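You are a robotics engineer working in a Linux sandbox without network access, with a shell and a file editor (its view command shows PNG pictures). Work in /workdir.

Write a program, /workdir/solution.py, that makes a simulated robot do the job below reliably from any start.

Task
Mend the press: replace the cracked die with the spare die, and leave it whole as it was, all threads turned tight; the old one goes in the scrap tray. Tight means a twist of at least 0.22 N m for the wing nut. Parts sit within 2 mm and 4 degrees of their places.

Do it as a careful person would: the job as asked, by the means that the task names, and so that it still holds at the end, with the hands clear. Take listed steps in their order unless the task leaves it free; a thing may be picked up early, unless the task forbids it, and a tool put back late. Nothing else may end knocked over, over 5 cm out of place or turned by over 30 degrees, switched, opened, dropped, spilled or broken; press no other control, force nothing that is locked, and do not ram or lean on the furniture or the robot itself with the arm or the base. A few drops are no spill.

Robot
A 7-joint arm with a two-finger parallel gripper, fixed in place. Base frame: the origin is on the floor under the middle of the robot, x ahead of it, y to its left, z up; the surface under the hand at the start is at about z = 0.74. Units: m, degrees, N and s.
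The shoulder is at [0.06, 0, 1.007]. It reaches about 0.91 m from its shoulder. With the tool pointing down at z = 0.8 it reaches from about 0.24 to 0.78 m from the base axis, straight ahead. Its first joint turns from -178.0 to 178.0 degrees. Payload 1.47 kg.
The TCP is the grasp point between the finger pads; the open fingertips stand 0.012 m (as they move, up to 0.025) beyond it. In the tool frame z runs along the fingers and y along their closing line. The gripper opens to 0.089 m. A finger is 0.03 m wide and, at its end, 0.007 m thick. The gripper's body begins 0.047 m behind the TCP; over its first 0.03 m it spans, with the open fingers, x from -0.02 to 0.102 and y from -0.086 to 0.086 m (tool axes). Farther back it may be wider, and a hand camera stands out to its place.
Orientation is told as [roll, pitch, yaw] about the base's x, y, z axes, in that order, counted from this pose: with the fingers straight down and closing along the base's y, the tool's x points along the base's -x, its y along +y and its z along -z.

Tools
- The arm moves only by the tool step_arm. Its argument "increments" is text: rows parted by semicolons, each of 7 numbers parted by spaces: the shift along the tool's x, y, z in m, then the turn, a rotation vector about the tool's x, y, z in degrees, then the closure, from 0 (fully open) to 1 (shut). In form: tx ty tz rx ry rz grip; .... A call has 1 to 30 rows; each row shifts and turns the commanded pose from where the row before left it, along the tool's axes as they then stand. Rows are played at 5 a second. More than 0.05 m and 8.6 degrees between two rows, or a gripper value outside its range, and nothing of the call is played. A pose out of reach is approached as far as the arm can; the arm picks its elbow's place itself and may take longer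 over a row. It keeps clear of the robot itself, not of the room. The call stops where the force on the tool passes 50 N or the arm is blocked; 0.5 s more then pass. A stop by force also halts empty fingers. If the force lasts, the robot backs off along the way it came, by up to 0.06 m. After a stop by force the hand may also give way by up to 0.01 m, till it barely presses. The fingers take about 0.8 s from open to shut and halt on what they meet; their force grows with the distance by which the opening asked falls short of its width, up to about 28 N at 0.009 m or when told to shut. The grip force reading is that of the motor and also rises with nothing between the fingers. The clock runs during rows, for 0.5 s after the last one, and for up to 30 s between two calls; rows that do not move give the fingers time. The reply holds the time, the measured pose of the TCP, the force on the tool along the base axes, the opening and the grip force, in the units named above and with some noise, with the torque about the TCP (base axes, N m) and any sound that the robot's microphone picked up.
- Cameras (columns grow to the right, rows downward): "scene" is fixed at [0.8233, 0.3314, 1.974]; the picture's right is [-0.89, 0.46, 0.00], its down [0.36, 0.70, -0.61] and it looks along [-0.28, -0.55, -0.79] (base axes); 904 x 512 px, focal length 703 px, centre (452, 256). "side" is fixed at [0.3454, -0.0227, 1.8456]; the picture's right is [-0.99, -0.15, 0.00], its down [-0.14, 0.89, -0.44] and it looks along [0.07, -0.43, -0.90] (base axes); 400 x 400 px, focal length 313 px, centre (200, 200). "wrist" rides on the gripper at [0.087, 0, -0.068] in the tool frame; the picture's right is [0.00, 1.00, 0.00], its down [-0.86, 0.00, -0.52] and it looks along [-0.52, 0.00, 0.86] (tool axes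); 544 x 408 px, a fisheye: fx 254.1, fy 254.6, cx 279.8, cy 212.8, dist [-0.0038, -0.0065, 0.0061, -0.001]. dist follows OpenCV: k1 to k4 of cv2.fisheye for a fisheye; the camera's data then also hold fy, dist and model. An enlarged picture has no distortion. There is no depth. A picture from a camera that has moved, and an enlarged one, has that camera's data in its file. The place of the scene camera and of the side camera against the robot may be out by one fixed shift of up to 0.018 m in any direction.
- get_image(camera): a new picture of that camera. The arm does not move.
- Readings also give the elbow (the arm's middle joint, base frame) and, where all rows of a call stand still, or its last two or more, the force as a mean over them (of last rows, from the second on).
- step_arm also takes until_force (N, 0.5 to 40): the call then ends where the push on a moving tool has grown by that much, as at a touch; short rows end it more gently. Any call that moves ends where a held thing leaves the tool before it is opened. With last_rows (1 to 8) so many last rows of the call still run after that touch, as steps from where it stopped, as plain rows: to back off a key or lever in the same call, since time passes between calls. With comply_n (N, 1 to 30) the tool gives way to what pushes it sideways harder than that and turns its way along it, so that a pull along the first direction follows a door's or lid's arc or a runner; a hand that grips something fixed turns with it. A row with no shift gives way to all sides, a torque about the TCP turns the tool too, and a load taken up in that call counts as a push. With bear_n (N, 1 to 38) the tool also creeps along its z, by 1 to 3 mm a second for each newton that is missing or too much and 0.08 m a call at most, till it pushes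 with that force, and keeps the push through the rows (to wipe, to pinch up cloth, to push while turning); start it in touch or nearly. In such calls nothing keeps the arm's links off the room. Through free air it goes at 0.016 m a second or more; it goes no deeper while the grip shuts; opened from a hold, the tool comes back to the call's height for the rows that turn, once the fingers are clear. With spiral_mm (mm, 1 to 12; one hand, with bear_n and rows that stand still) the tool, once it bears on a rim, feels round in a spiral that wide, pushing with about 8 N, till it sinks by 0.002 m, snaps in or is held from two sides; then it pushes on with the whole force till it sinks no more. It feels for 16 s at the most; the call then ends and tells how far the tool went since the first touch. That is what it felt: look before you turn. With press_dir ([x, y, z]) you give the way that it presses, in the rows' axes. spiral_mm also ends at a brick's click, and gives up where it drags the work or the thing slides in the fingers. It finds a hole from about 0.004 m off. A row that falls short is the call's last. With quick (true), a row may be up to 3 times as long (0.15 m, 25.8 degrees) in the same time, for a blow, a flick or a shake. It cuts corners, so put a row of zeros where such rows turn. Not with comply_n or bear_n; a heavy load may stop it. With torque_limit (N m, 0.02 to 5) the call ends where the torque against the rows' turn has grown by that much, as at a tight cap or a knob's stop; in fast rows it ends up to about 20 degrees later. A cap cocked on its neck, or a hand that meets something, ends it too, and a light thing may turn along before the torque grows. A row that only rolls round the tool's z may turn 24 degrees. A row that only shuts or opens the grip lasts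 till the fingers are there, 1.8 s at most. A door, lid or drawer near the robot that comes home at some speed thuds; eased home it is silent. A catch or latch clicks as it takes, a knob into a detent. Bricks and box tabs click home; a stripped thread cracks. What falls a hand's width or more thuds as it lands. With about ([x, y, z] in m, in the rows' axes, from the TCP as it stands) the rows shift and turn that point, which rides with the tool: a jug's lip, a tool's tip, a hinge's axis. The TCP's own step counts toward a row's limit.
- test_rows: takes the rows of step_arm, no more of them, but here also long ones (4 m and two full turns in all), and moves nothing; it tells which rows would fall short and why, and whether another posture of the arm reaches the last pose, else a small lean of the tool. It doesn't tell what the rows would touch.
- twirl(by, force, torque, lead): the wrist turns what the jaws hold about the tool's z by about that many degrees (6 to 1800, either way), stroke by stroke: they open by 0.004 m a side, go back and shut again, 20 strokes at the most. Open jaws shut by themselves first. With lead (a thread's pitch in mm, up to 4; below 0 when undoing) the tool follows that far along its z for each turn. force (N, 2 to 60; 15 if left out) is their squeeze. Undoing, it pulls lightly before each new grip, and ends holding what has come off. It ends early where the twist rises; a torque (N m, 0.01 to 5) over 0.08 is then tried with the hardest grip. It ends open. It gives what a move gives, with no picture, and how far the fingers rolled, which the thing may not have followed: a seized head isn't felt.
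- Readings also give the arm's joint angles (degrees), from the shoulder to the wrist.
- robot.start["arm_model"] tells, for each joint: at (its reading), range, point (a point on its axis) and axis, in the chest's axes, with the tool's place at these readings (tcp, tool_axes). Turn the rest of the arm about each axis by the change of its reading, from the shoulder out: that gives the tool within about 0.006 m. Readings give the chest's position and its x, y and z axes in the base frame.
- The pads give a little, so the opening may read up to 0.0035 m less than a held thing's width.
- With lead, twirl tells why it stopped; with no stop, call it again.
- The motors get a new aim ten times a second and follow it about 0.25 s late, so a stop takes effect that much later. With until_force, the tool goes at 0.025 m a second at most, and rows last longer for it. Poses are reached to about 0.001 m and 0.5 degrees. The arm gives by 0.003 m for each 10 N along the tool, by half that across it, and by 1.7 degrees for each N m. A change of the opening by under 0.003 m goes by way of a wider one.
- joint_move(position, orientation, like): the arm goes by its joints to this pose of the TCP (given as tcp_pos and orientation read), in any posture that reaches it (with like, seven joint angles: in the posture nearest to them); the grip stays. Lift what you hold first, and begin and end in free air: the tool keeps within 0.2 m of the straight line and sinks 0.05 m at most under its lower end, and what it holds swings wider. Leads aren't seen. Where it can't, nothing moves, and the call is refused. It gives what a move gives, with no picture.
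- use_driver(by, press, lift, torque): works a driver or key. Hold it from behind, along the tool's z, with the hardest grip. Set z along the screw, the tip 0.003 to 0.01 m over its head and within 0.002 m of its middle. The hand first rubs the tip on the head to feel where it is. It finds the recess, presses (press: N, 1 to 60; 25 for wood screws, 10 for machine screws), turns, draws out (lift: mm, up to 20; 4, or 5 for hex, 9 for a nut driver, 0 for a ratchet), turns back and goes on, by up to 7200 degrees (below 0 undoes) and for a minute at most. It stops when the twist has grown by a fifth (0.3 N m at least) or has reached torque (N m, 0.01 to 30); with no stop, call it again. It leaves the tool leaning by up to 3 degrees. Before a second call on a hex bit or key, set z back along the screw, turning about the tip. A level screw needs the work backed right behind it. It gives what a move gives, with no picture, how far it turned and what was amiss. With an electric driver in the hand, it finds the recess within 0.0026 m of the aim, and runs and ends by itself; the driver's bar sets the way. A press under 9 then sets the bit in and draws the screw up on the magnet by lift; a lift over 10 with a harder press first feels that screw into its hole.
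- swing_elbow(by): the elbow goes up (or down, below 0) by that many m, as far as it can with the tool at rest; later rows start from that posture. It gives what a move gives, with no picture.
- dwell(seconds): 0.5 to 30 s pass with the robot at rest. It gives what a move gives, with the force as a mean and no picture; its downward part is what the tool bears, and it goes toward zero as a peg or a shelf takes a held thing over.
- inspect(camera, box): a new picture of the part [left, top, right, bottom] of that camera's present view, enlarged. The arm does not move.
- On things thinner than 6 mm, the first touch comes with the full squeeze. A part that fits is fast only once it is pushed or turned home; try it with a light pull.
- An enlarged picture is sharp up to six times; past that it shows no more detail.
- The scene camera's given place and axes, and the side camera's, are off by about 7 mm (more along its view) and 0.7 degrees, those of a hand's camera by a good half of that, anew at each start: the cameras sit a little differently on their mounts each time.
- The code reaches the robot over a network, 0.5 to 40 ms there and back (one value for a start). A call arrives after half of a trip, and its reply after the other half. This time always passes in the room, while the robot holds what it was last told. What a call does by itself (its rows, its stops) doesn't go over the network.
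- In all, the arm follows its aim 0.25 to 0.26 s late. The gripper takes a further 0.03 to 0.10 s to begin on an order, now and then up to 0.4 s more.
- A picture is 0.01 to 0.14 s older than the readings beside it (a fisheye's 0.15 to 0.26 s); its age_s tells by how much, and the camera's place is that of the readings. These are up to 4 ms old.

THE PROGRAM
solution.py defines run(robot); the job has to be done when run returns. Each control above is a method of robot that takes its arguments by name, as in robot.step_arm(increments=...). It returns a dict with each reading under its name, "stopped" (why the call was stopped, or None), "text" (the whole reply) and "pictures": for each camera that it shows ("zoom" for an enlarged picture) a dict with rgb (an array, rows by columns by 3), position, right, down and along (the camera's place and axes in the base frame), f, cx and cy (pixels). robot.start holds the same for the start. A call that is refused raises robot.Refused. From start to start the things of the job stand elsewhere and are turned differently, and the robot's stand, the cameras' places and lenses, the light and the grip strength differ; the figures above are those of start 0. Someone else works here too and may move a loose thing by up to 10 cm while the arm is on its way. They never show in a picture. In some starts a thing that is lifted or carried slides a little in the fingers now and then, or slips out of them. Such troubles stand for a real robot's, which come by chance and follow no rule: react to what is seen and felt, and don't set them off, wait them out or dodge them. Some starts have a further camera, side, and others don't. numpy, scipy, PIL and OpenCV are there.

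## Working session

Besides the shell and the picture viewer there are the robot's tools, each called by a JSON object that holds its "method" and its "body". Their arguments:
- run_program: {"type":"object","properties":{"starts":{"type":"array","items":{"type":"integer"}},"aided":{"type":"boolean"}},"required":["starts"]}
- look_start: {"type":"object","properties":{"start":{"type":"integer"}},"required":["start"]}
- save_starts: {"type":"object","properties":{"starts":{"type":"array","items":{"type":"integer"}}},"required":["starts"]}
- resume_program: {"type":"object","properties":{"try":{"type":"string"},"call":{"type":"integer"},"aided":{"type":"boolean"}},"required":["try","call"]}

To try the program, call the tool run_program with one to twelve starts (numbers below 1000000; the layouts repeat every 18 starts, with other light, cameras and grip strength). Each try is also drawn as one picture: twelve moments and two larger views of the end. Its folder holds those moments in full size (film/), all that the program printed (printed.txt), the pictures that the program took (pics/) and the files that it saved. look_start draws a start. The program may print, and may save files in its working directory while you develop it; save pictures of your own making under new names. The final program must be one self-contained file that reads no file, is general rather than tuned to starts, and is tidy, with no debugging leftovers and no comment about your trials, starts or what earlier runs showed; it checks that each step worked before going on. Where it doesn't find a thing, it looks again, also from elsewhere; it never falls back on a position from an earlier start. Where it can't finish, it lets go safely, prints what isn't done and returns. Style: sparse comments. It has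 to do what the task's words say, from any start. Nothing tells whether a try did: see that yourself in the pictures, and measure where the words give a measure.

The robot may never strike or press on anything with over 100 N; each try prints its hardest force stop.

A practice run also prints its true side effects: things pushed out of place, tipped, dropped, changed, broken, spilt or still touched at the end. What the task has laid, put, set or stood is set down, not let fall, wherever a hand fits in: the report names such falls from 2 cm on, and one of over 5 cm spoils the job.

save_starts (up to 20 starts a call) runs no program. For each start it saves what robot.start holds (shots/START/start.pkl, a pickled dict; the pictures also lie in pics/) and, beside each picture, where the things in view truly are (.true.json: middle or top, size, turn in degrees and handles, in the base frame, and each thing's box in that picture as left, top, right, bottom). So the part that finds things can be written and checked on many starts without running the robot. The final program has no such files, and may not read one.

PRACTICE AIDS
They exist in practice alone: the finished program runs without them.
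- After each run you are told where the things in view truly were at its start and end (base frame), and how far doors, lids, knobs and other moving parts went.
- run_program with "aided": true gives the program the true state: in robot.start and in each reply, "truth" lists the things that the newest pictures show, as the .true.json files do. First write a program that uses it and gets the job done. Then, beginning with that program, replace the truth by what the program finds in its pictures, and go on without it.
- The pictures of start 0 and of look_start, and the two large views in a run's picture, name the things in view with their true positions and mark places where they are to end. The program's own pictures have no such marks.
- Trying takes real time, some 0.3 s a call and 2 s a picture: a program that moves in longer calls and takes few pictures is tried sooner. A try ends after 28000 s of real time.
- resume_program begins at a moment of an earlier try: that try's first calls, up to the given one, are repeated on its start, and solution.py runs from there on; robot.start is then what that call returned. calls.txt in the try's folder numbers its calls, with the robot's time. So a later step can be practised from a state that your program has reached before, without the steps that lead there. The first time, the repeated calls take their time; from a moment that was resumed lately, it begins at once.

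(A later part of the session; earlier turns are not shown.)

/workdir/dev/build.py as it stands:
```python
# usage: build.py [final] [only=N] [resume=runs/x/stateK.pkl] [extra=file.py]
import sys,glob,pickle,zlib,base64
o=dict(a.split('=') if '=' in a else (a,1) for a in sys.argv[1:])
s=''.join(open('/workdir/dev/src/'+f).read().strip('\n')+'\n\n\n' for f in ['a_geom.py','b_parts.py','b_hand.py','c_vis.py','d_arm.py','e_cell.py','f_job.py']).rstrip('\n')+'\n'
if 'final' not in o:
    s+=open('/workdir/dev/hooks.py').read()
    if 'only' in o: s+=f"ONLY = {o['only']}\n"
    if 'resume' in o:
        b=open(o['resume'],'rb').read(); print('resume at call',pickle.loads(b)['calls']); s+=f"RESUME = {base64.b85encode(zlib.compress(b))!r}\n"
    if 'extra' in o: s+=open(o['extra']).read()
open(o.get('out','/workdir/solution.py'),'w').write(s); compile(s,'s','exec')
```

View /workdir/runs/036_start262/film.png

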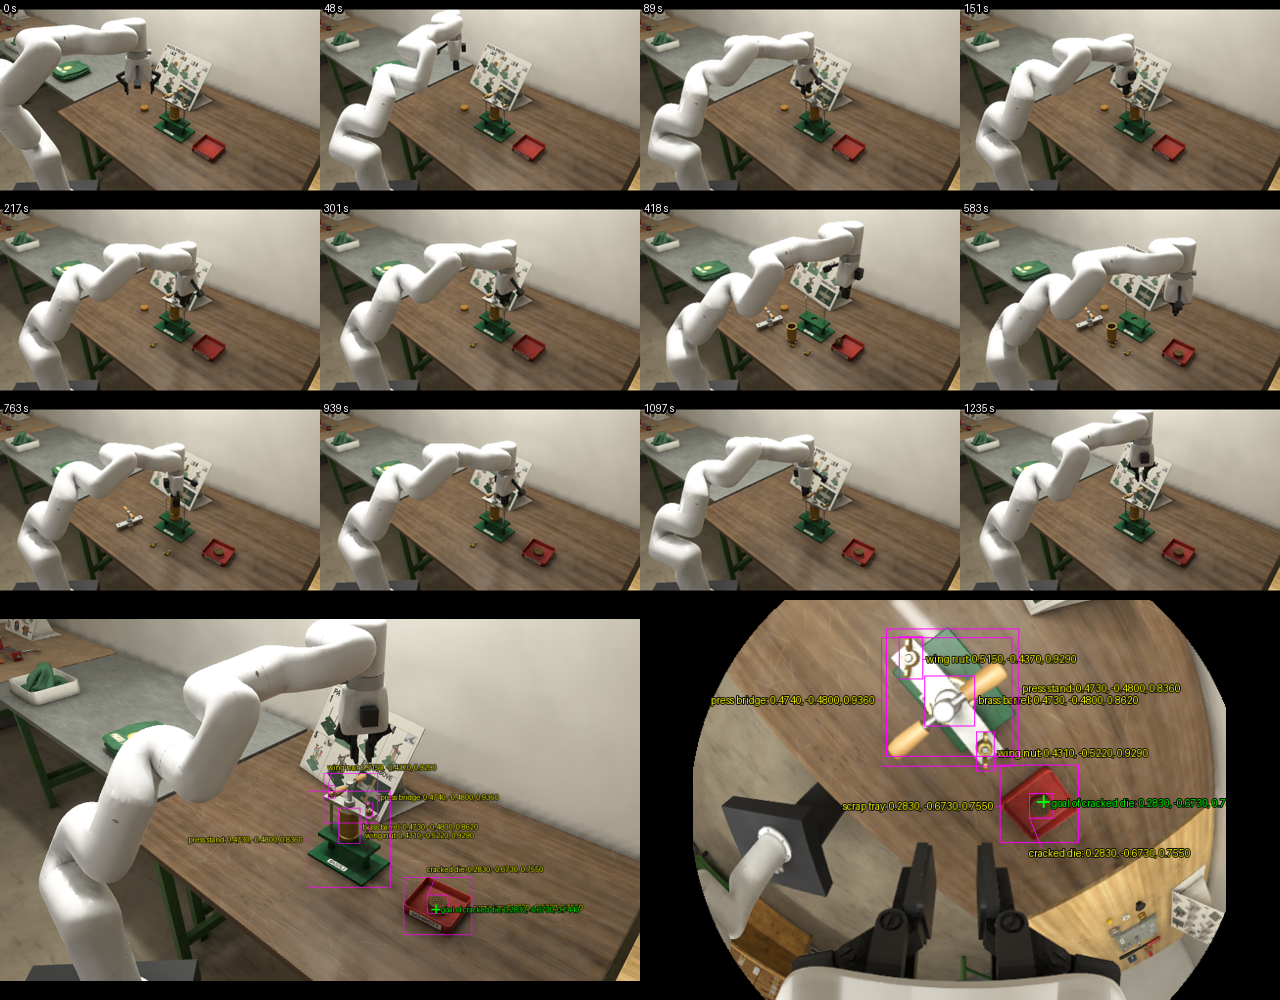

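View /workdir/runs/036_start263/film.png

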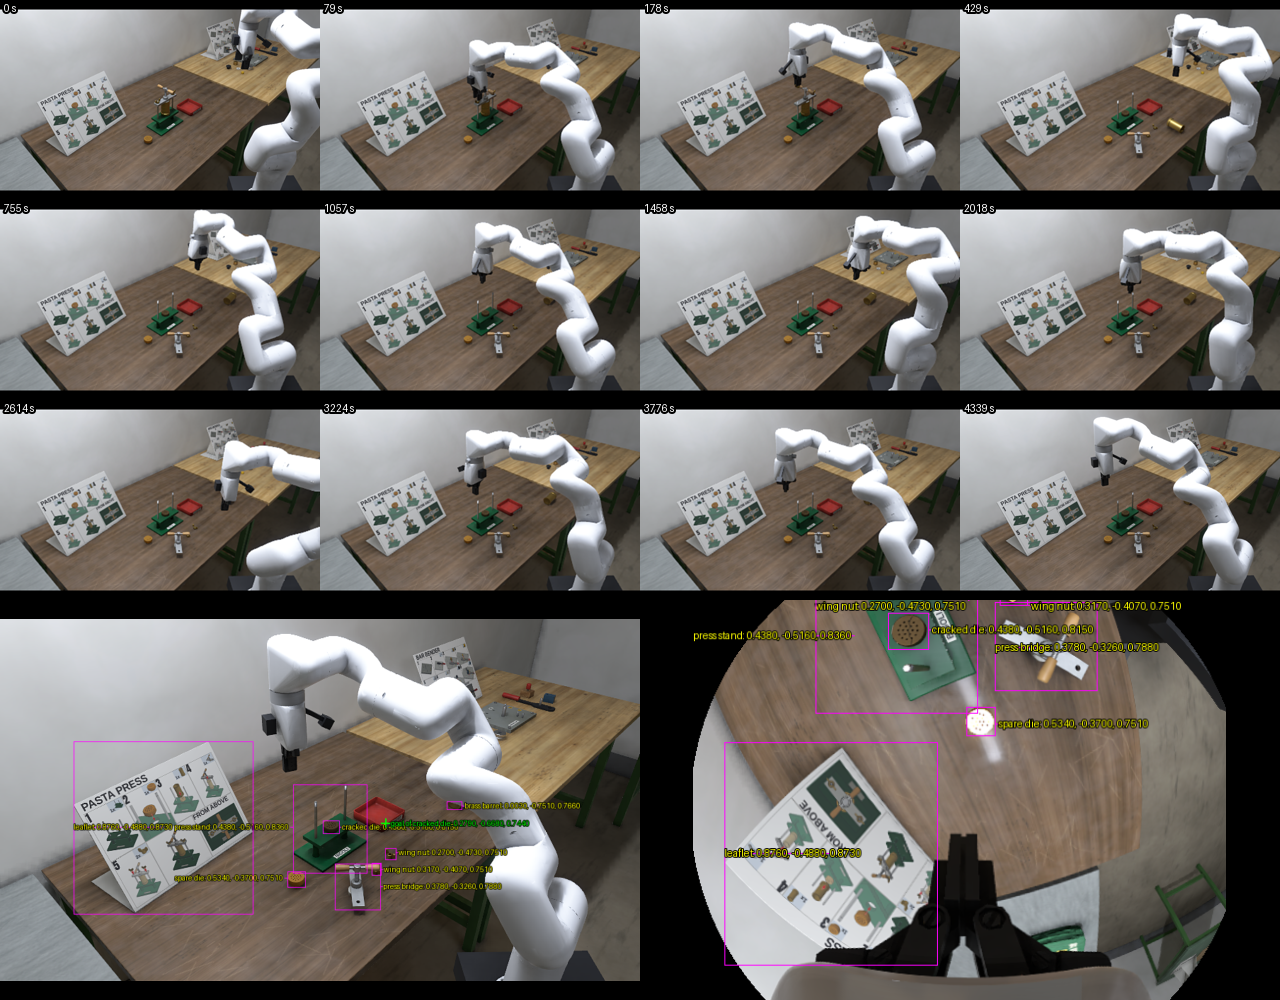

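```bash
cd /workdir; cat dev/mont.py; python3 - <<'EOF'
import cv2,numpy as np,glob
def mont(run,names,out,w=400,cols=4):
    ims=[]
    for n in names:
        f=glob.glob(f'runs/{run}/pics/{n}_*.png')[0]; im=cv2.imread(f); im=cv2.resize(im,(w,int(w*im.shape[0]/im.shape[1]))); c=np.zeros((w,w,3),np.uint8); c[:im.shape[0]]=im[:w]; cv2.putText(c,n,(5,20),0,0.7,(0,255,255),2); ims.append(c)
    while len(ims)%cols: ims.append(ims[0]*0)
    cv2.imwrite(out,np.vstack([np.hstack(ims[i:i+cols]) for i in range(0,len(ims),cols)]))
mont('036_start262','299 302 306 321 324 342 345 354 371 374 378 383 393 397 404 424'.split(),'/tmp/m1.png',330)
EOF
sed -n 255,420p runs/036_start262/calls.txt | awk '{printf "%s:%s:%s ",$1,$2,substr($4,1,2)}'
```

```text
import sys,pickle
from PIL import Image, ImageDraw
# usage: mont.py out cols width files...
out,cols,w=sys.argv[1],int(sys.argv[2]),int(sys.argv[3]); fs=sys.argv[4:]
ims=[]
for f in fs:
    im=Image.fromarray(pickle.load(open(f,'rb'))['pic']['rgb']) if f.endswith('pkl') else Image.open(f).convert('RGB')
    im=im.resize((w,int(im.height*w/im.width)),Image.LANCZOS); ImageDraw.Draw(im).text((3,3),f.split('/')[-1],fill=(255,255,0)); ims.append(im)
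h=max(i.height for i in ims); M=Image.new('RGB',(w*cols,h*((len(ims)+cols-1)//cols)))
for i,im in enumerate(ims): M.paste(im,(w*(i%cols),h*(i//cols)))
M.save(out)
255:422.9:ge 256:425.9:jo 257:426.9:st 258:426.9:ge 259:432.8:jo 260:433.8:st 261:433.8:in 262:436.8:jo 263:437.7:st 264:437.7:in 265:440.7:jo 266:441.7:st 267:441.7:in 268:450.0:ge 269:453.2:dw 270:458.5:jo 271:459.4:st 272:459.4:ge 273:462.5:jo 274:463.4:st 275:463.4:ge 276:466.5:jo 277:467.4:st 278:467.4:ge 279:473.1:jo 280:474.1:st 281:474.1:in 282:477.1:jo 283:478.0:st 284:478.1:in 285:481.1:jo 286:482.0:st 287:482.0:in 288:488.5:ge 289:496.7:dw 290:502.1:jo 291:503.0:st 292:503.0:ge 293:506.1:jo 294:507.0:st 295:507.0:ge 296:510.0:jo 297:510.9:st 298:510.9:ge 299:516.8:jo 300:517.7:st 301:517.8:in 302:520.8:jo 303:521.7:st 304:521.7:in 305:524.7:jo 306:525.6:st 307:525.6:in 308:532.6:ge 309:540.7:st 310:542.5:jo 311:544.4:st 312:544.4:in 313:547.7:st 314:551.0:st 315:552.4:st 316:554.9:st 317:559.9:jo 318:560.8:st 319:560.8:ge 320:563.9:jo 321:564.8:st 322:564.8:ge 323:567.9:jo 324:568.8:st 325:568.8:ge 326:574.8:jo 327:575.7:st 328:575.7:in 329:578.8:jo 330:579.8:st 331:579.8:in 332:582.8:jo 333:583.7:st 334:583.7:in 335:591.4:ge 336:595.2:st 337:598.7:jo 338:600.8:st 339:600.8:in 340:601.8:st 341:604.1:st 342:605.2:st 343:607.0:st 344:608.5:st 345:612.4:st 346:613.8:jo 347:615.8:st 348:615.8:in 349:617.9:st 350:620.2:jo 351:621.1:st 352:621.1:in 353:624.8:jo 354:625.7:st 355:625.7:in 356:627.5:dw 357:631.0:jo 358:633.1:st 359:633.1:in 360:633.9:st 361:636.0:st 362:638.2:st 363:639.3:st 364:640.6:st 365:640.6:in 366:642.6:st 367:645.2:jo 368:646.1:st 369:646.1:ge 370:649.4:jo 371:650.3:st 372:650.3:ge 373:653.4:jo 374:654.3:st 375:654.3:ge 376:659.7:jo 377:660.7:st 378:660.7:in 379:663.8:jo 380:664.7:st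 381:664.7:in 382:667.7:jo 383:668.6:st 384:668.6:in 385:669.7:ge 386:671.3:st 387:674.2:jo 388:676.3:st 389:676.3:in 390:677.3:st 391:679.6:st 392:680.9:st 393:682.4:st 394:686.4:st 395:688.2:jo 396:690.5:st 397:690.5:in 398:691.4:st 399:691.4:in 400:692.3:st 401:694.4:st 402:696.6:st 403:697.9:st 404:699.3:st 405:699.3:in 406:709.4:st 407:711.5:st 408:713.2:jo 409:715.3:st 410:715.3:in 411:716.3:st 412:718.4:st 413:719.3:st 414:720.6:st 415:722.1:st 416:724.4:st 417:726.3:jo 418:728.0:st 419:728.0:in 420:729.4:st 
```

View /tmp/m1.png

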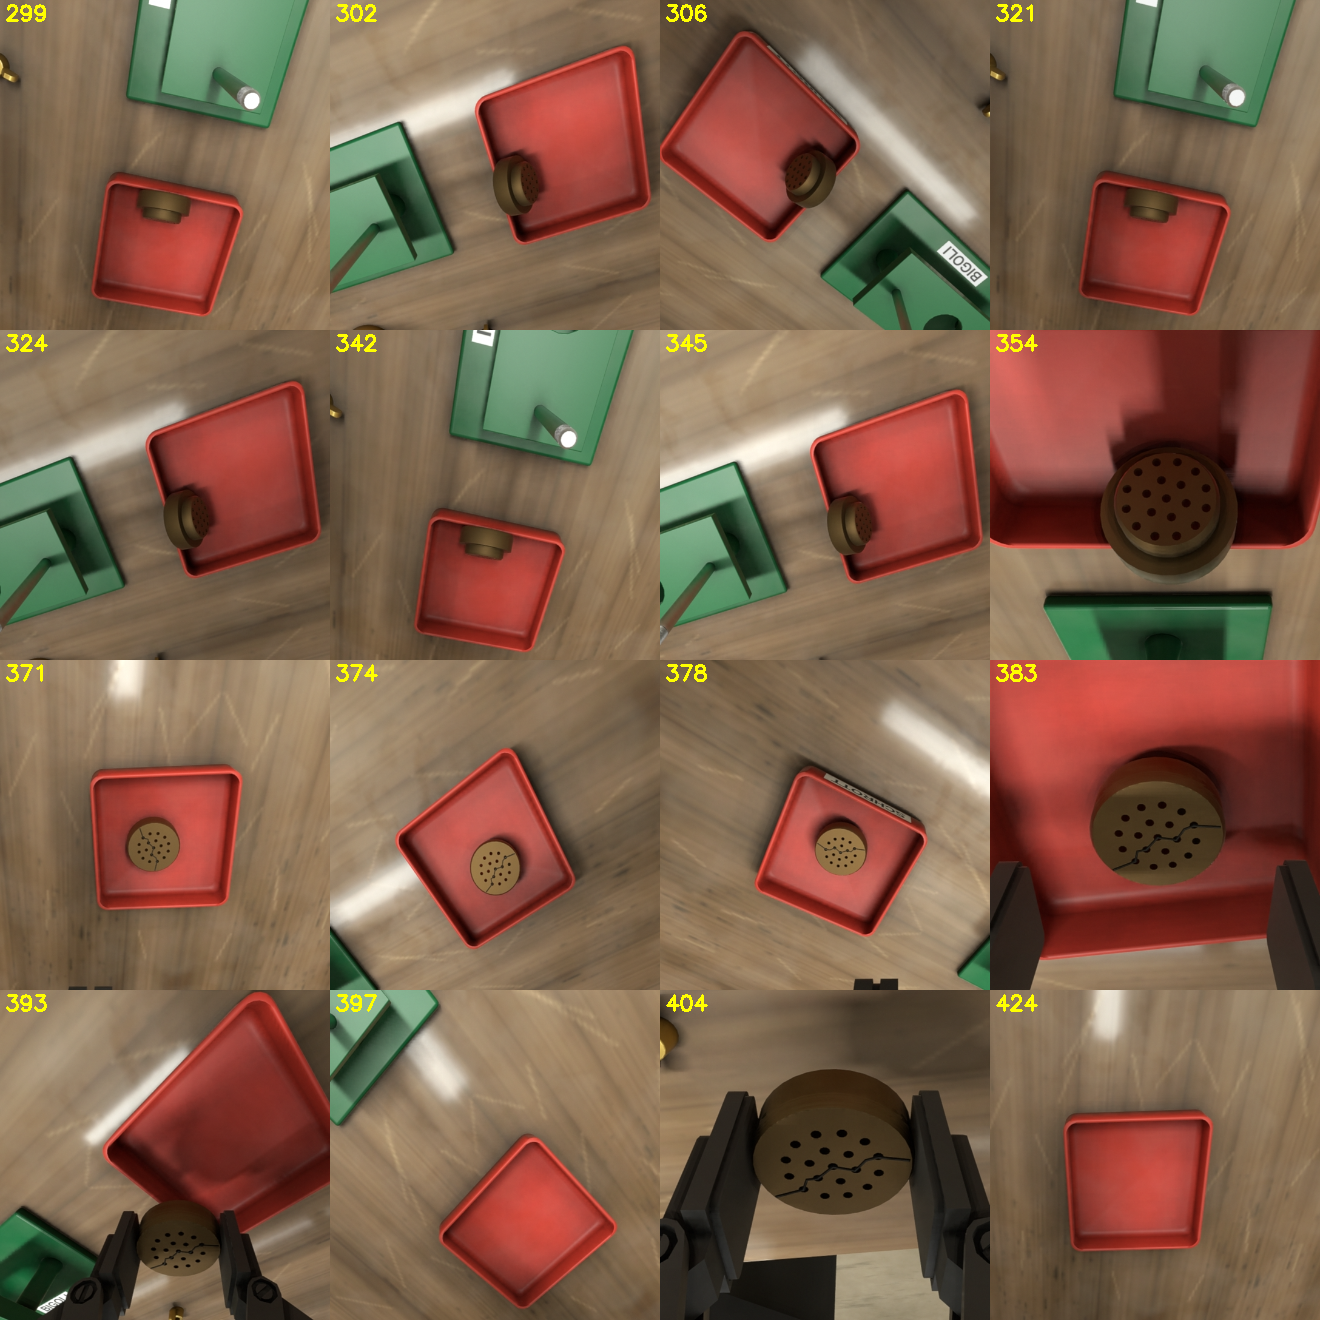

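```bash
cd /workdir; ls runs/036_start263/pics | grep png | tr '\n' ' ' | sed 's/.png//g; s/_wrist/w/g; s/_zoom/z/g' | cut -c1-1200; echo; sed -n 205,420p runs/036_start263/calls.txt | awk '{printf "%s:%d:%s ",$1,$2,substr($4,1,2)}'; ls runs/036_start263/film
```

```text
000_scene 000_side 000w 003w 007w 008z 011w 012z 016w 017z 028z 032z 035z 036w 041z 044z 048z 049w 054z 1000z 1004z 1007z 1010w 1013w 1016w 1019z 1022z 1025z 1028z 1031z 1034z 1037w 1040w 1043w 1046z 1049z 1052z 1056z 1059z 1062z 1066w 1069w 1072w 1075z 1078z 1081z 1084z 1087z 1090z 1093w 1096w 1099w 1102z 1105z 1108z 1112z 1115z 1118z 1121z 1124z 1127z 1130w 1133w 1136w 1139z 1142z 1145z 1148z 1151z 1154z 1157w 1160w 1163w 1166z 1170z 1173z 1176z 1179z 1182z 1185z 1188z 1191z 1194w 1197w 1200w 1203z 1206z 1209z 1212z 1215z 1218z 1221w 1225w 1228w 1231z 1234z 1237z 1240z 1243z 1246z 1249w 1252w 1255w 1258z 1261z 1264z 1267z 1270z 1273z 1276w 1279w 1282w 1286z 1289z 1292z 1295z 1298z 1301z 1305w 1308w 1311w 1314z 1317z 1320z 1323z 1326z 1329z 1332w 1335w 1338w 1341z 1344z 1347z 134z 1351z 1354z 1357z 1360z 1363z 1366z 1369w 1372w 1375w 1378z 1381z 1384z 1387z 1390z 1393z 1396w 1399w 1402w 1405z 1408z 1411z 1414z 1417z 141z 1421z 1424z 1427z 1430z 1433w 1436w 1439w 1442z 1445z 1448z 1451z 1454z 1457z 1460z 1463z 1466z 1469w 146z 1472w 1475w 1478z 1481z 1484z 1488w 1491w 1494w 1497z 1500z 1503z 1506z 1509z 1512z 1515w 1518w 1521w 1524z 1527z 1530z 1533z 1536z 1539z 1543w 1546w 1549w 1

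205:348:st 206:348:in 207:363:ge 208:364:st 209:367:jo 210:368:st 211:368:in 212:369:st 213:372:st 214:374:st 215:377:st 216:379:st 217:380:jo 218:382:st 219:382:in 220:384:st 221:386:st 222:388:st 223:389:st 224:390:st 225:390:in 226:392:st 227:394:st 228:396:jo 229:397:st 230:397:in 231:398:st 232:401:st 233:402:st 234:404:st 235:407:st 236:409:jo 237:411:st 238:413:dw 239:416:st 240:417:st 241:420:jo 242:421:st 243:421:ge 244:424:jo 245:425:st 246:425:ge 247:428:jo 248:429:st 249:429:ge 250:435:jo 251:436:st 252:436:in 253:439:jo 254:440:st 255:440:in 256:443:jo 257:444:st 258:444:in 259:450:ge 260:453:st 261:455:jo 262:457:st 263:457:in 264:458:st 265:461:st 266:462:st 267:463:st 268:464:st 269:466:st 270:469:st 271:473:jo 272:474:dw 273:477:st 274:482:jo 275:483:st 276:483:ge 277:486:jo 278:487:st 279:487:ge 280:490:jo 281:491:st 282:491:ge 283:497:jo 284:498:st 285:498:in 286:501:jo 287:502:st 288:502:in 289:505:jo 290:506:st 291:506:in 292:515:jo 293:516:st 294:516:in 295:519:jo 296:520:st 297:520:in 298:523:jo 299:524:st 300:524:in 301:536:jo 302:536:st 303:536:ge 304:539:jo 305:540:st 306:540:ge 307:543:jo 308:544:st 309:544:ge 310:550:jo 311:551:st 312:551:in 313:554:jo 314:555:st 315:555:in 316:558:jo 317:559:st 318:559:in 319:569:jo 320:570:st 321:570:in 322:573:jo 323:574:st 324:574:in 325:577:jo 326:578:st 327:578:in 328:588:jo 329:589:st 330:589:in 331:592:jo 332:593:st 333:593:in 334:596:jo 335:597:st 336:597:in 337:607:jo 338:607:st 339:607:ge 340:610:jo 341:611:st 342:611:ge 343:614:jo 344:615:st 345:615:ge 346:621:jo 347:622:st 348:622:in 349:625:jo 350:626:st 351:626:in 352:629:jo 353:630:st 354:630:in 355:641:jo 356:642:st 357:642:in 358:645:jo 359:646:st 360:646:in 361:649:jo 362:649:st 363:649:in 364:660:jo 365:661:st 366:661:in 367:664:jo 368:664:st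 369:664:in 370:667:jo 371:668:st 372:668:in 373:678:jo 374:679:st 375:679:ge 376:682:jo 377:683:st 378:683:ge 379:686:jo 380:687:st 381:687:ge 382:693:jo 383:693:st 384:693:in 385:696:jo 386:697:st 387:697:in 388:700:jo 389:701:st 390:701:in 391:712:jo 392:713:st 393:713:in 394:716:jo 395:717:st 396:717:in 397:720:jo 398:720:st 399:720:in 400:731:jo 401:732:st 402:732:in 403:735:jo 404:736:st 405:736:in 406:739:jo 407:740:st 408:740:in 409:751:jo 410:752:st 411:752:ge 412:755:jo 413:756:st 414:756:ge 415:759:jo 416:760:st 417:760:ge 418:766:jo 419:767:st 420:767:in 00_0s.png
01_79s.png
02_178s.png
03_429s.png
04_755s.png
05_1057s.png
06_1458s.png
07_2018s.png
08_2614s.png
09_3224s.png
10_3776s.png
11_4339s.png
```

```bash
cd /workdir; cat > dev/m2.py <<'EOF'
import cv2,numpy as np,glob,sys
# m2.py RUN first last width cols [out]: montage of the program's own pictures
run,a,b,w,cols=sys.argv[1],*map(int,sys.argv[2:6]); ims=[]
fs=sorted((int(f.split('/')[-1].split('_')[0]),f) for f in glob.glob(f'/workdir/runs/{run}/pics/*.png'))
for n,f in fs:
    if a<=n<=b:
        im=cv2.imread(f); im=cv2.resize(im,(w,int(w*im.shape[0]/im.shape[1])),interpolation=cv2.INTER_AREA); c=np.zeros((w,w,3),np.uint8); c[:im.shape[0]]=im[:w]; cv2.putText(c,str(n),(5,20),0,0.6,(0,255,255),2); ims.append(c)
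while len(ims)%cols: ims.append(ims[0]*0)
cv2.imwrite(sys.argv[6] if len(sys.argv)>6 else '/tmp/m1.png',np.vstack([np.hstack(ims[i:i+cols]) for i in range(0,len(ims),cols)]))
EOF
python3 dev/m2.py 036_start263 245 372 240 6
```

```text
(no output)
```

View /tmp/m1.png

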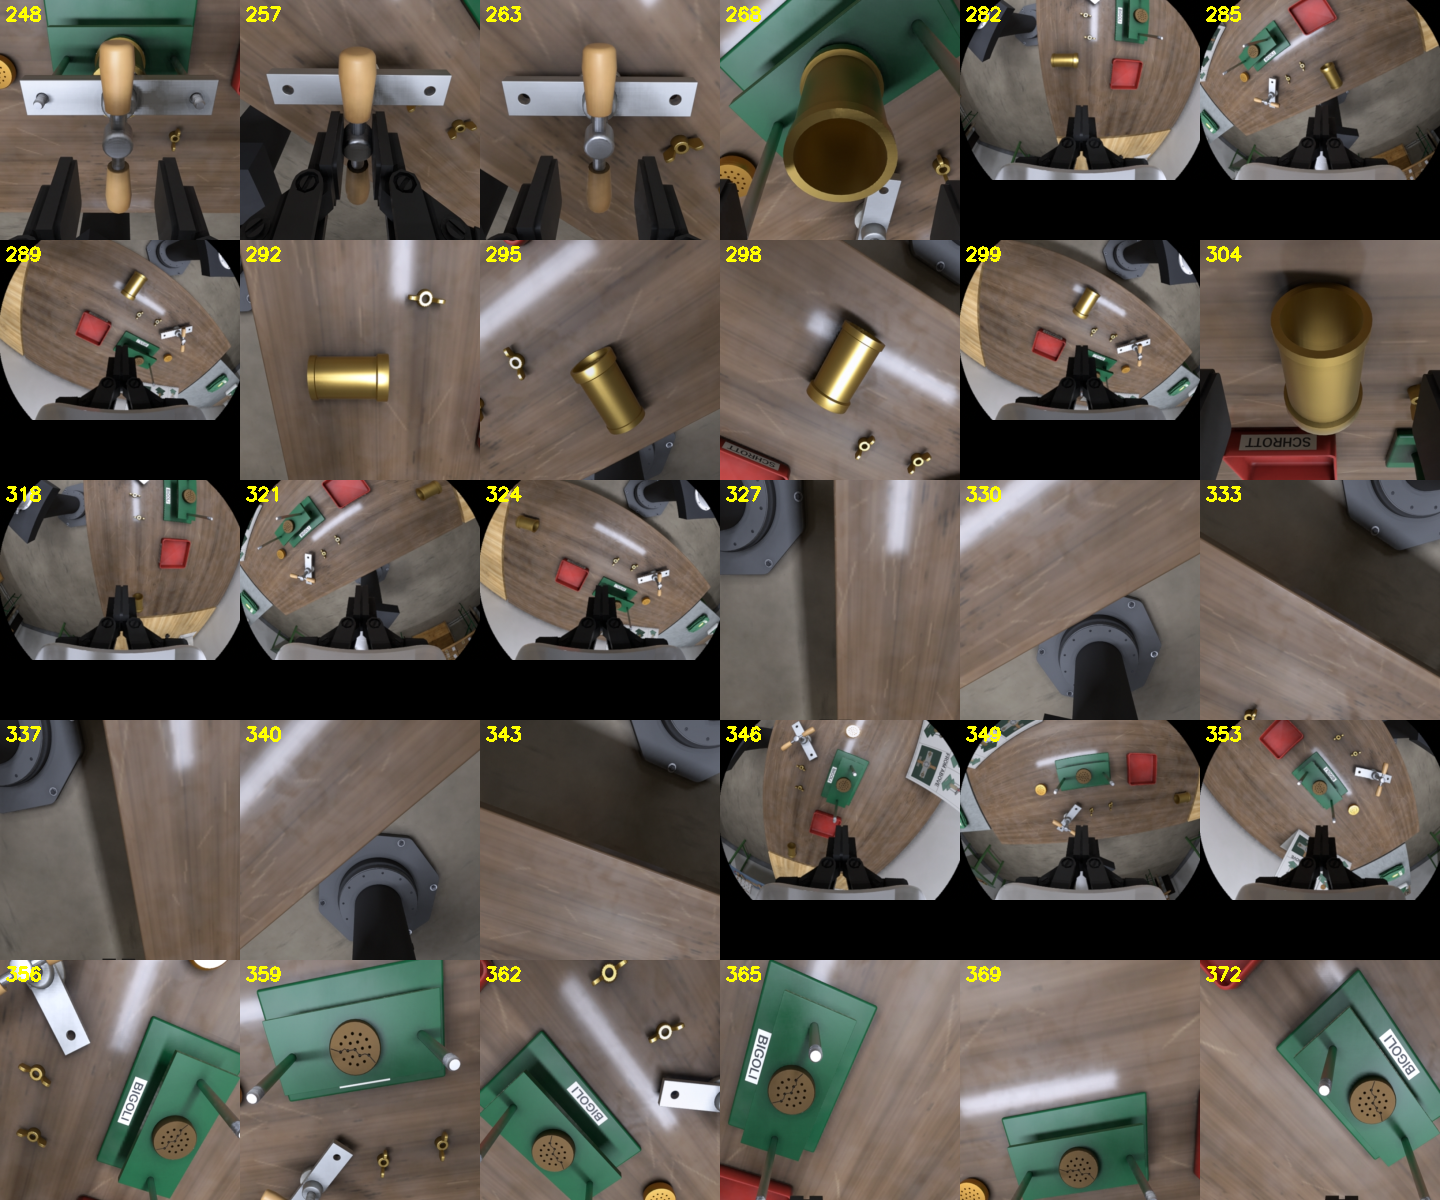

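```bash
cd /workdir; cat dev/x_drop.py; cat dev/sw.sh dev/dr.sh dev/lg.sh; ls runs | cut -d_ -f1 | uniq -c | tail -16 | tr '\n' ' '
```

```text
# deliberate drops (dev only). PLAN: layout -> (part index, kinds)
Dev.plan = None
_set_down = Handler.set_down
def set_down(self):
    arm, part = self.arm, self.held
    if not (Dev.plan and part is Dev.target and Dev.armed): return _set_down(self)
    kind, rng = Dev.plan.pop(0), Dev.rng; Dev.armed = False
    for _ in range(200):
        if kind == 't':
            spots = self.free_spots(part, 10); p = spots[rng.integers(min(5, len(spots)))] + (part.radius + rng.uniform(0.05, 0.08)) * Z
            R = spin(rng.uniform(0, 360) * Z) @ spin(rng.uniform(45, 70) * spin(rng.uniform(0, 360) * Z) @ X)
        else:
            d = rng.uniform(0.01, 0.05) if kind == 's' else rng.uniform(0.04, 0.12)
            p = self.on_table(self.seat(part)[:3, 3]) + spin(rng.uniform(0, 360) * Z) @ X * d
            p[2] = max([self.table + 0.2] + [o.skin()[:, 2].max() for o in self.known(part)]) + 0.03 + part.middle[2] + part.foot
            R = spin(rng.uniform(0, 360) * Z)
        T = placed(p, R, part.middle); tool = T @ inv(self.in_hand)
        if self.risk(tool, self.width, part, T) < np.inf: break
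    self.travel(tool); log('DROP', kind, part.name, p * 1000, round(angle(R[:, 2], Z)))
    hold, arm.hold = arm.hold, None
    arm.fingers(self.width + 0.03); arm.rest(1); arm.fingers(0); arm.hold = hold
    raise Trouble('dev drop')
Handler.set_down = set_down
_next2 = _next
def _next(self):
    s = _next2(self)
    if Dev.plan is None and Dev.step == 3:
        n = layout(); i, kinds = PLAN[n]; Dev.target, Dev.plan, Dev.rng, Dev.armed = self.parts[i], list(kinds), np.random.default_rng(n + SEED), True; log('LAYOUT', n)
    if Dev.plan is not None and not self.held and not self.missing:
        t = Dev.target
        if t not in self.mounted and (self.stands(t) or t is self.cracked and self.scrapped):
            if not Dev.plan: raise Abort('plan done')
            Dev.armed = True; self.scrapped = False
            return self.clear_away, t
    return s
def work(self):
    while (step := self.next_step()):
        if not self.attempt(*step): any(self.attempt(self.recover) for _ in range(2))
Job.work = work
LIMIT = 1300
#!/bin/bash
# sw.sh run : short story of a harness run
/workdir/dev/lg.sh $1 | sed -n '/DROP/,$p' | grep '=====\|TROUBLE\|DROP\|ANY\| sweep \| find ' | sed -E 's/^\[([0-9]+) [0-9]+\]/@\1/; s/\([0-9.]+s\).*//; s/===== [0-9]+ //; s/ wing nut/N/g; s/is not where it should be/lost/; s/yaw -?[0-9.]+ //g; s/array//g; s/  +/ /g; s/\.[0-9]+//g' | tr '\n' '|' | cut -c1-${2:-900}; echo
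#!/bin/bash
# dr.sh run : one line per drop
python3 - "$1" <<'PY'
import re,sys
out=[]
for l in open(f'/workdir/runs/{sys.argv[1]}/log.txt'):
    m=re.match(r'\[(\d+) \d+\] (\S+) (.*)',l)
    if not m: continue
    c,k,r=m.groups()
    if k=='DROP': out.append(f'\n  @{c} {r[0]}:')
    elif k=='recognise' and out: out.append('r'+re.search(r'\] ([\d.]+) tilt',r).group(1))
    elif k=='find' and out:
        p=re.search(r'\[(.*?)\]',r).group(1).split(); e=re.search(r'err \[(.*?)\].*truetilt (\S+)',r); t=re.search(r'tilt (\S+)',r).group(1)
        out.append(f"F(z{float(p[2])-740:.0f} t{float(t):.0f}" + (f"/{e.group(2)} e{sum(float(x)**2 for x in e.group(1).split())**.5:.1f})" if e else ')'))
    elif k=='choose' and out:
        g=re.search(r"'lean', (\d+).*, (\d+)\) \(",r); out.append('none' if not g else f'g{g.group(1)}>{g.group(2)}')
    elif k=='TROUBLE' and out and 'dev drop' not in r: out.append(f'T@{c}['+' '.join(r.split('<')[1].split()[-2:])+']')
print(sys.argv[1],' '.join(out))
PY
#!/bin/bash
# lg.sh run [from] [to] : short log; with from/to shows every call
if [ -z "$2" ]; then grep -v '   \. \|likely_places\|green_spots' /workdir/runs/$1/log.txt | cut -c1-220
else awk -v a=$2 -v b=$3 '{n=substr($1,2)+0} n>=a&&n<=b' /workdir/runs/$1/log.txt | sed "s/{'position'[^}]*}//" | cut -c1-240; fi
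      1 021       4 022      12 023       1 024      12 025      12 026      12 027      12 028      12 029      12 030      12 031       2 032       2 033       8 034      12 035      12 036 
```

```bash
cd /workdir; cat dev/plansim.py; cat dev/env.py | head -40; nproc
```

```text
# planning-level simulation (dev only): plansim.py first count slip_rate [helper_moves]
import sys,os; os.environ['OMP_NUM_THREADS']=os.environ['OPENBLAS_NUM_THREADS']='1'
import subprocess,pickle,glob,time,traceback
from scipy.spatial import ConvexHull
out=f'/tmp/plan_{os.getpid()}.py'; subprocess.run(['python3','/workdir/dev/build.py','final','out='+out]); exec(compile(open(out).read(),out,'exec')); os.remove(out)
cv2.setNumThreads(1)
h=open('/workdir/dev/hooks.py').read(); exec(h[h.index('def restore'):h.index('RESUME = None')])
np.set_printoptions(precision=0,suppress=True,linewidth=200)
RUNS={}
for r in sorted(glob.glob('/workdir/runs/02[89]_start*')): RUNS[int(r.split('start')[1])%18]=r
class FakeArm(Arm):
    def sync(s):
        s.tool=s.aim; q=s.joints(s.aim)
        if q is not None: s.reply={**s.reply,'joint angles':q}
    def play(s,rows,**o):
        for row in np.array(rows): s.aim=s.aim@pose(row[:3],spin(row[3:6]))
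        s.sync(); s.opening=max((1-s.closure)*s.FULL_OPENING,s.between); s.held_at=s.tool; return False
    def line(s,goal,step=0): return [s.row(s.aim[:3,:3].T@(goal[:3,3]-s.aim[:3,3]),rotvec(s.aim[:3,:3].T@goal[:3,:3]))]
    def jump(s,goal): s.aim=goal; s.sync(); s.held_at=s.tool
    def rest(s,seconds=0): pass
    def look(s,points=None): return None
def stable(part):
    H=ConvexHull(part.shape.skin); c=part.middle*([1,1,0.55] if 'bridge' in part.name or 'nut' in part.name else 1); res=[]
    rng=np.random.default_rng(0)
    for d in unit(rng.normal(size=(60,3))):
        for _ in range(400):
            p=part.shape.skin-c; w=np.exp((p@d-(p@d).max())/0.0004); g=w@p/w.sum(); d=unit(d-0.02*unit(g-(g@d)*d))
        res.append(d)
    if 'nut' in part.name: res=[spin(124*X)@-Z]*6+[spin(99*X)@-Z]*2+[-Z]
    if 'die' in part.name: res+=[spin(90*X)@-Z]*15
    return res
STABLE={}
def lying(part,d,rng):
    if d[2]<-0.995: d=-Z
    if d[2]>0.995: return spin(rng.uniform(0,360)*Z)@spin(180*X)
    return spin(rng.uniform(0,360)*Z)@spin(angle(d,-Z)*unit(np.cross(d,-Z)))
class Sim(Job):
    def setup(s,seed,slip,moves):
        s.rng=np.random.default_rng(seed); s.slip=slip; s.notes=[]
        restore(s,pickle.load(open(RUNS[seed%18]+'/state3.pkl','rb')))
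        s.arm.__class__=FakeArm; s.arm.between=0; s.arm.sync()
        s.truth={p:p.pose for p in s.parts}
        movable=[s.spare,s.barrel,s.bridge,*s.nuts]
        s.to_move=[movable[i] for i in s.rng.permutation(5)[:moves]]
        for p in s.parts[2:]:
            if p.name not in STABLE: STABLE[p.name]=stable(p)
    def say(s,*a): s.notes.append(' '.join(map(str,a)))
    def where(s,part): return f"{apply(inv(s.stand.pose),part.centre(s.truth[part]))[:2]*1000} out {norm(level(part.centre(s.truth[part])-s.arm.shoulder)):.2f} tilt {angle(s.truth[part][:3,2],Z):.0f}"
    def free(s,part,T,room):
        skin=part.skin(T); c=s.on_table(part.centre(T))
        pts=c+grid(0.02,0.01)
        ok=np.any([s.bare(v.tint_at(pts))&~v.covered(pts) for v,_ in s.survey],0).mean()>0.7
        near=[o for o in s.parts if o is not part]
        ok|=min(o.shape.distance(apply(inv(o.pose),c[None])).min() for o in (s.stand,s.tray))<0.05
        ok&=s.unseen(skin).mean()<0.1 and not s.in_tray(c+0.005*Z)
        ok&=np.any(np.abs(apply(inv(s.stand.pose),c))[:2]>[0.095,0.06])
        return ok and all(o.shape.distance(apply(inv(s.truth[o]),skin)).min()>room for o in near) and 0.25<norm(level(c-s.arm.shoulder))<0.78
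    def land(s,part,p,reach,upright_share):
        for _ in range(300):
            D=STABLE[part.name]; d=-Z if s.rng.random()<upright_share else D[s.rng.integers(len(D))]
            T=part.resting(s.on_table(p)+spin(s.rng.uniform(0,360)*Z)@X*s.rng.uniform(0,reach),lying(part,d,s.rng))
            if s.free(part,T,0.001): break
            reach+=0.001
        s.truth[part]=T
    def sight(s,part,view=None,spread=None):
        if part in s.to_move and part not in s.mounted and s.gripping:
            s.to_move.remove(part)
            for _ in range(100):
                T=shifted(s.truth[part],spin(s.rng.uniform(0,360)*Z)@X*s.rng.uniform(0.04,0.1))
                if s.free(part,T,0.01): s.truth[part]=T; s.say('  HELPER',part.name,s.where(part)); break
        if part is s.stand: return True
        T=s.truth[part]
        if norm(part.centre(T)-part.centre())>0.012 or angle(T[:3,2],part.pose[:3,2])>10: return False
        part.pose=part.like(T); return True
    def close_views(s,*a): return []
    def sight_held(s,view): s.held.pose=s.arm.tool@s.in_hand; return True
    def find(s,part): part.pose=part.like(s.truth[part]); del s.missing[part]
    def grip(s,part,*a,**k):
        s.gripping=True
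        try: r=Job.grip(s,part,*a,**k)
        finally: s.gripping=False
        lean=angle(s.arm.tool[:3,2],-Z); ask=angle(s.in_hand[2,:3],-Z)
        if lean>1 or ask>1: s.say(f'  grip lean {lean:.0f} askew {ask:.0f} w {s.width*1000:.0f}')
        return r
    def take_hold(s,part): s.arm.between=s.width; Job.take_hold(s,part)
    def let_go(s): s.arm.between=0; Job.let_go(s)
    def release(s):
        part=s.held; T=s.arm.tool@s.in_hand; Job.release(s)
        if part in s.mounted or s.inserting: s.truth[part]=pose(s.seat(part)[:3,3],upright(T)[:3,:3]); s.inserting=False; return
        c=part.centre(T); floor=s.on_table(c)+TRAY_FLOOR*s.in_tray(s.on_table(c)+0.005*Z)*Z; tilt=angle(T[:3,2],Z)
        if tilt<5 or tilt<40 and s.rng.random()<0.85: s.truth[part]=part.resting(floor,upright(T)[:3,:3])
        elif tilt<40: s.land(part,c,0.02,0)
        else:
            d=max(STABLE[part.name],key=lambda d:-T[2,:3]@d); w=T[:3,:3]@d
            s.truth[part]=part.resting(floor,spin(angle(w,-Z)*unit(np.cross(w,-Z)))@T[:3,:3])
        if tilt>5: s.say(f'  released at tilt {tilt:.0f}',s.where(part))
    def sweep(s,part,tool,shift):
        Job.sweep(s,part,tool,shift); T=s.truth[part]; s.truth[part]=placed(part.centre(T)+shift*0.85,spin(s.rng.uniform(-30,30)*Z)@T[:3,:3],part.middle)
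        s.say(f'  swept lean {angle(tool[:3,2],-Z):.0f}',s.where(part))
    def insert(s,*a): Job.insert(s,*a); s.inserting=True
    def carry(s,place,gap):
        part,a=s.held,s.arm.tool[:3,3]
        if norm(level(place[:3,3]-a))>0.05 and s.rng.random()<s.slip:
            s.land(part,a+s.rng.random()*(place[:3,3]-a),0.1,0.5); s.arm.between=s.arm.opening=0
            s.say('  SLIP',part.name,s.where(part)); raise Trouble('slipped')
        Job.carry(s,place,gap)
    def unscrew(s,nut): nut.pose=s.on_stud(nut,0); s.grip(nut,plain=True)
    def screw_on(s,nut):
        s.mounted.append(nut); s.release(); nut.pose=s.truth[nut]=s.seat(nut)@pose(R=spin(s.rng.uniform(0,360)*Z))
    def tighten(s,nut): s.grip(nut,plain=True); s.loose.remove(nut); s.release()
    def attempt(s,step,*parts):
        if parts: s.say(step.__name__,parts[0].name); s.steps+=1
        try: step(*parts)
        except (Trouble,ValueError) as t: s.say('  TROUBLE',t); return False
        return True
    steps=0; gripping=inserting=False
class Rb: start=pickle.load(open('/workdir/shots/0/start.pkl','rb')); Refused=Exception
def one(seed,slip,moves):
    j=Sim(Rb); j.setup(seed,slip,moves); t=time.time()
    try: j.work(); undone=j.left_undone()
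    except Exception: undone=[traceback.format_exc()]
    return j,undone,time.time()-t
if __name__=='__main__':
    first,count,slip=int(sys.argv[1]),int(sys.argv[2]),float(sys.argv[3]); moves=int(sys.argv[4]) if sys.argv[4:] else 1
    os.makedirs('/tmp/plan',exist_ok=True)
    for seed in range(first,first+count):
        j,undone,t=one(seed,slip,moves)
        open(f'/tmp/plan/{seed}.txt','w').write('\n'.join(j.notes+undone)+'\n')
        print(seed,seed%18,'FAIL' if undone else 'ok',j.steps,f'{t:.0f}s',sum('SLIP' in n for n in j.notes),flush=True)
import subprocess,os,time
subprocess.run(['python3','/workdir/dev/build.py','out=/tmp/dev_sol.py']); os.chdir('/tmp')
exec(compile(open('/tmp/dev_sol.py').read(),'/tmp/dev_sol.py','exec')); exec(open('/workdir/dev/tools.py').read())
def log(*a): print(*a)
2
```

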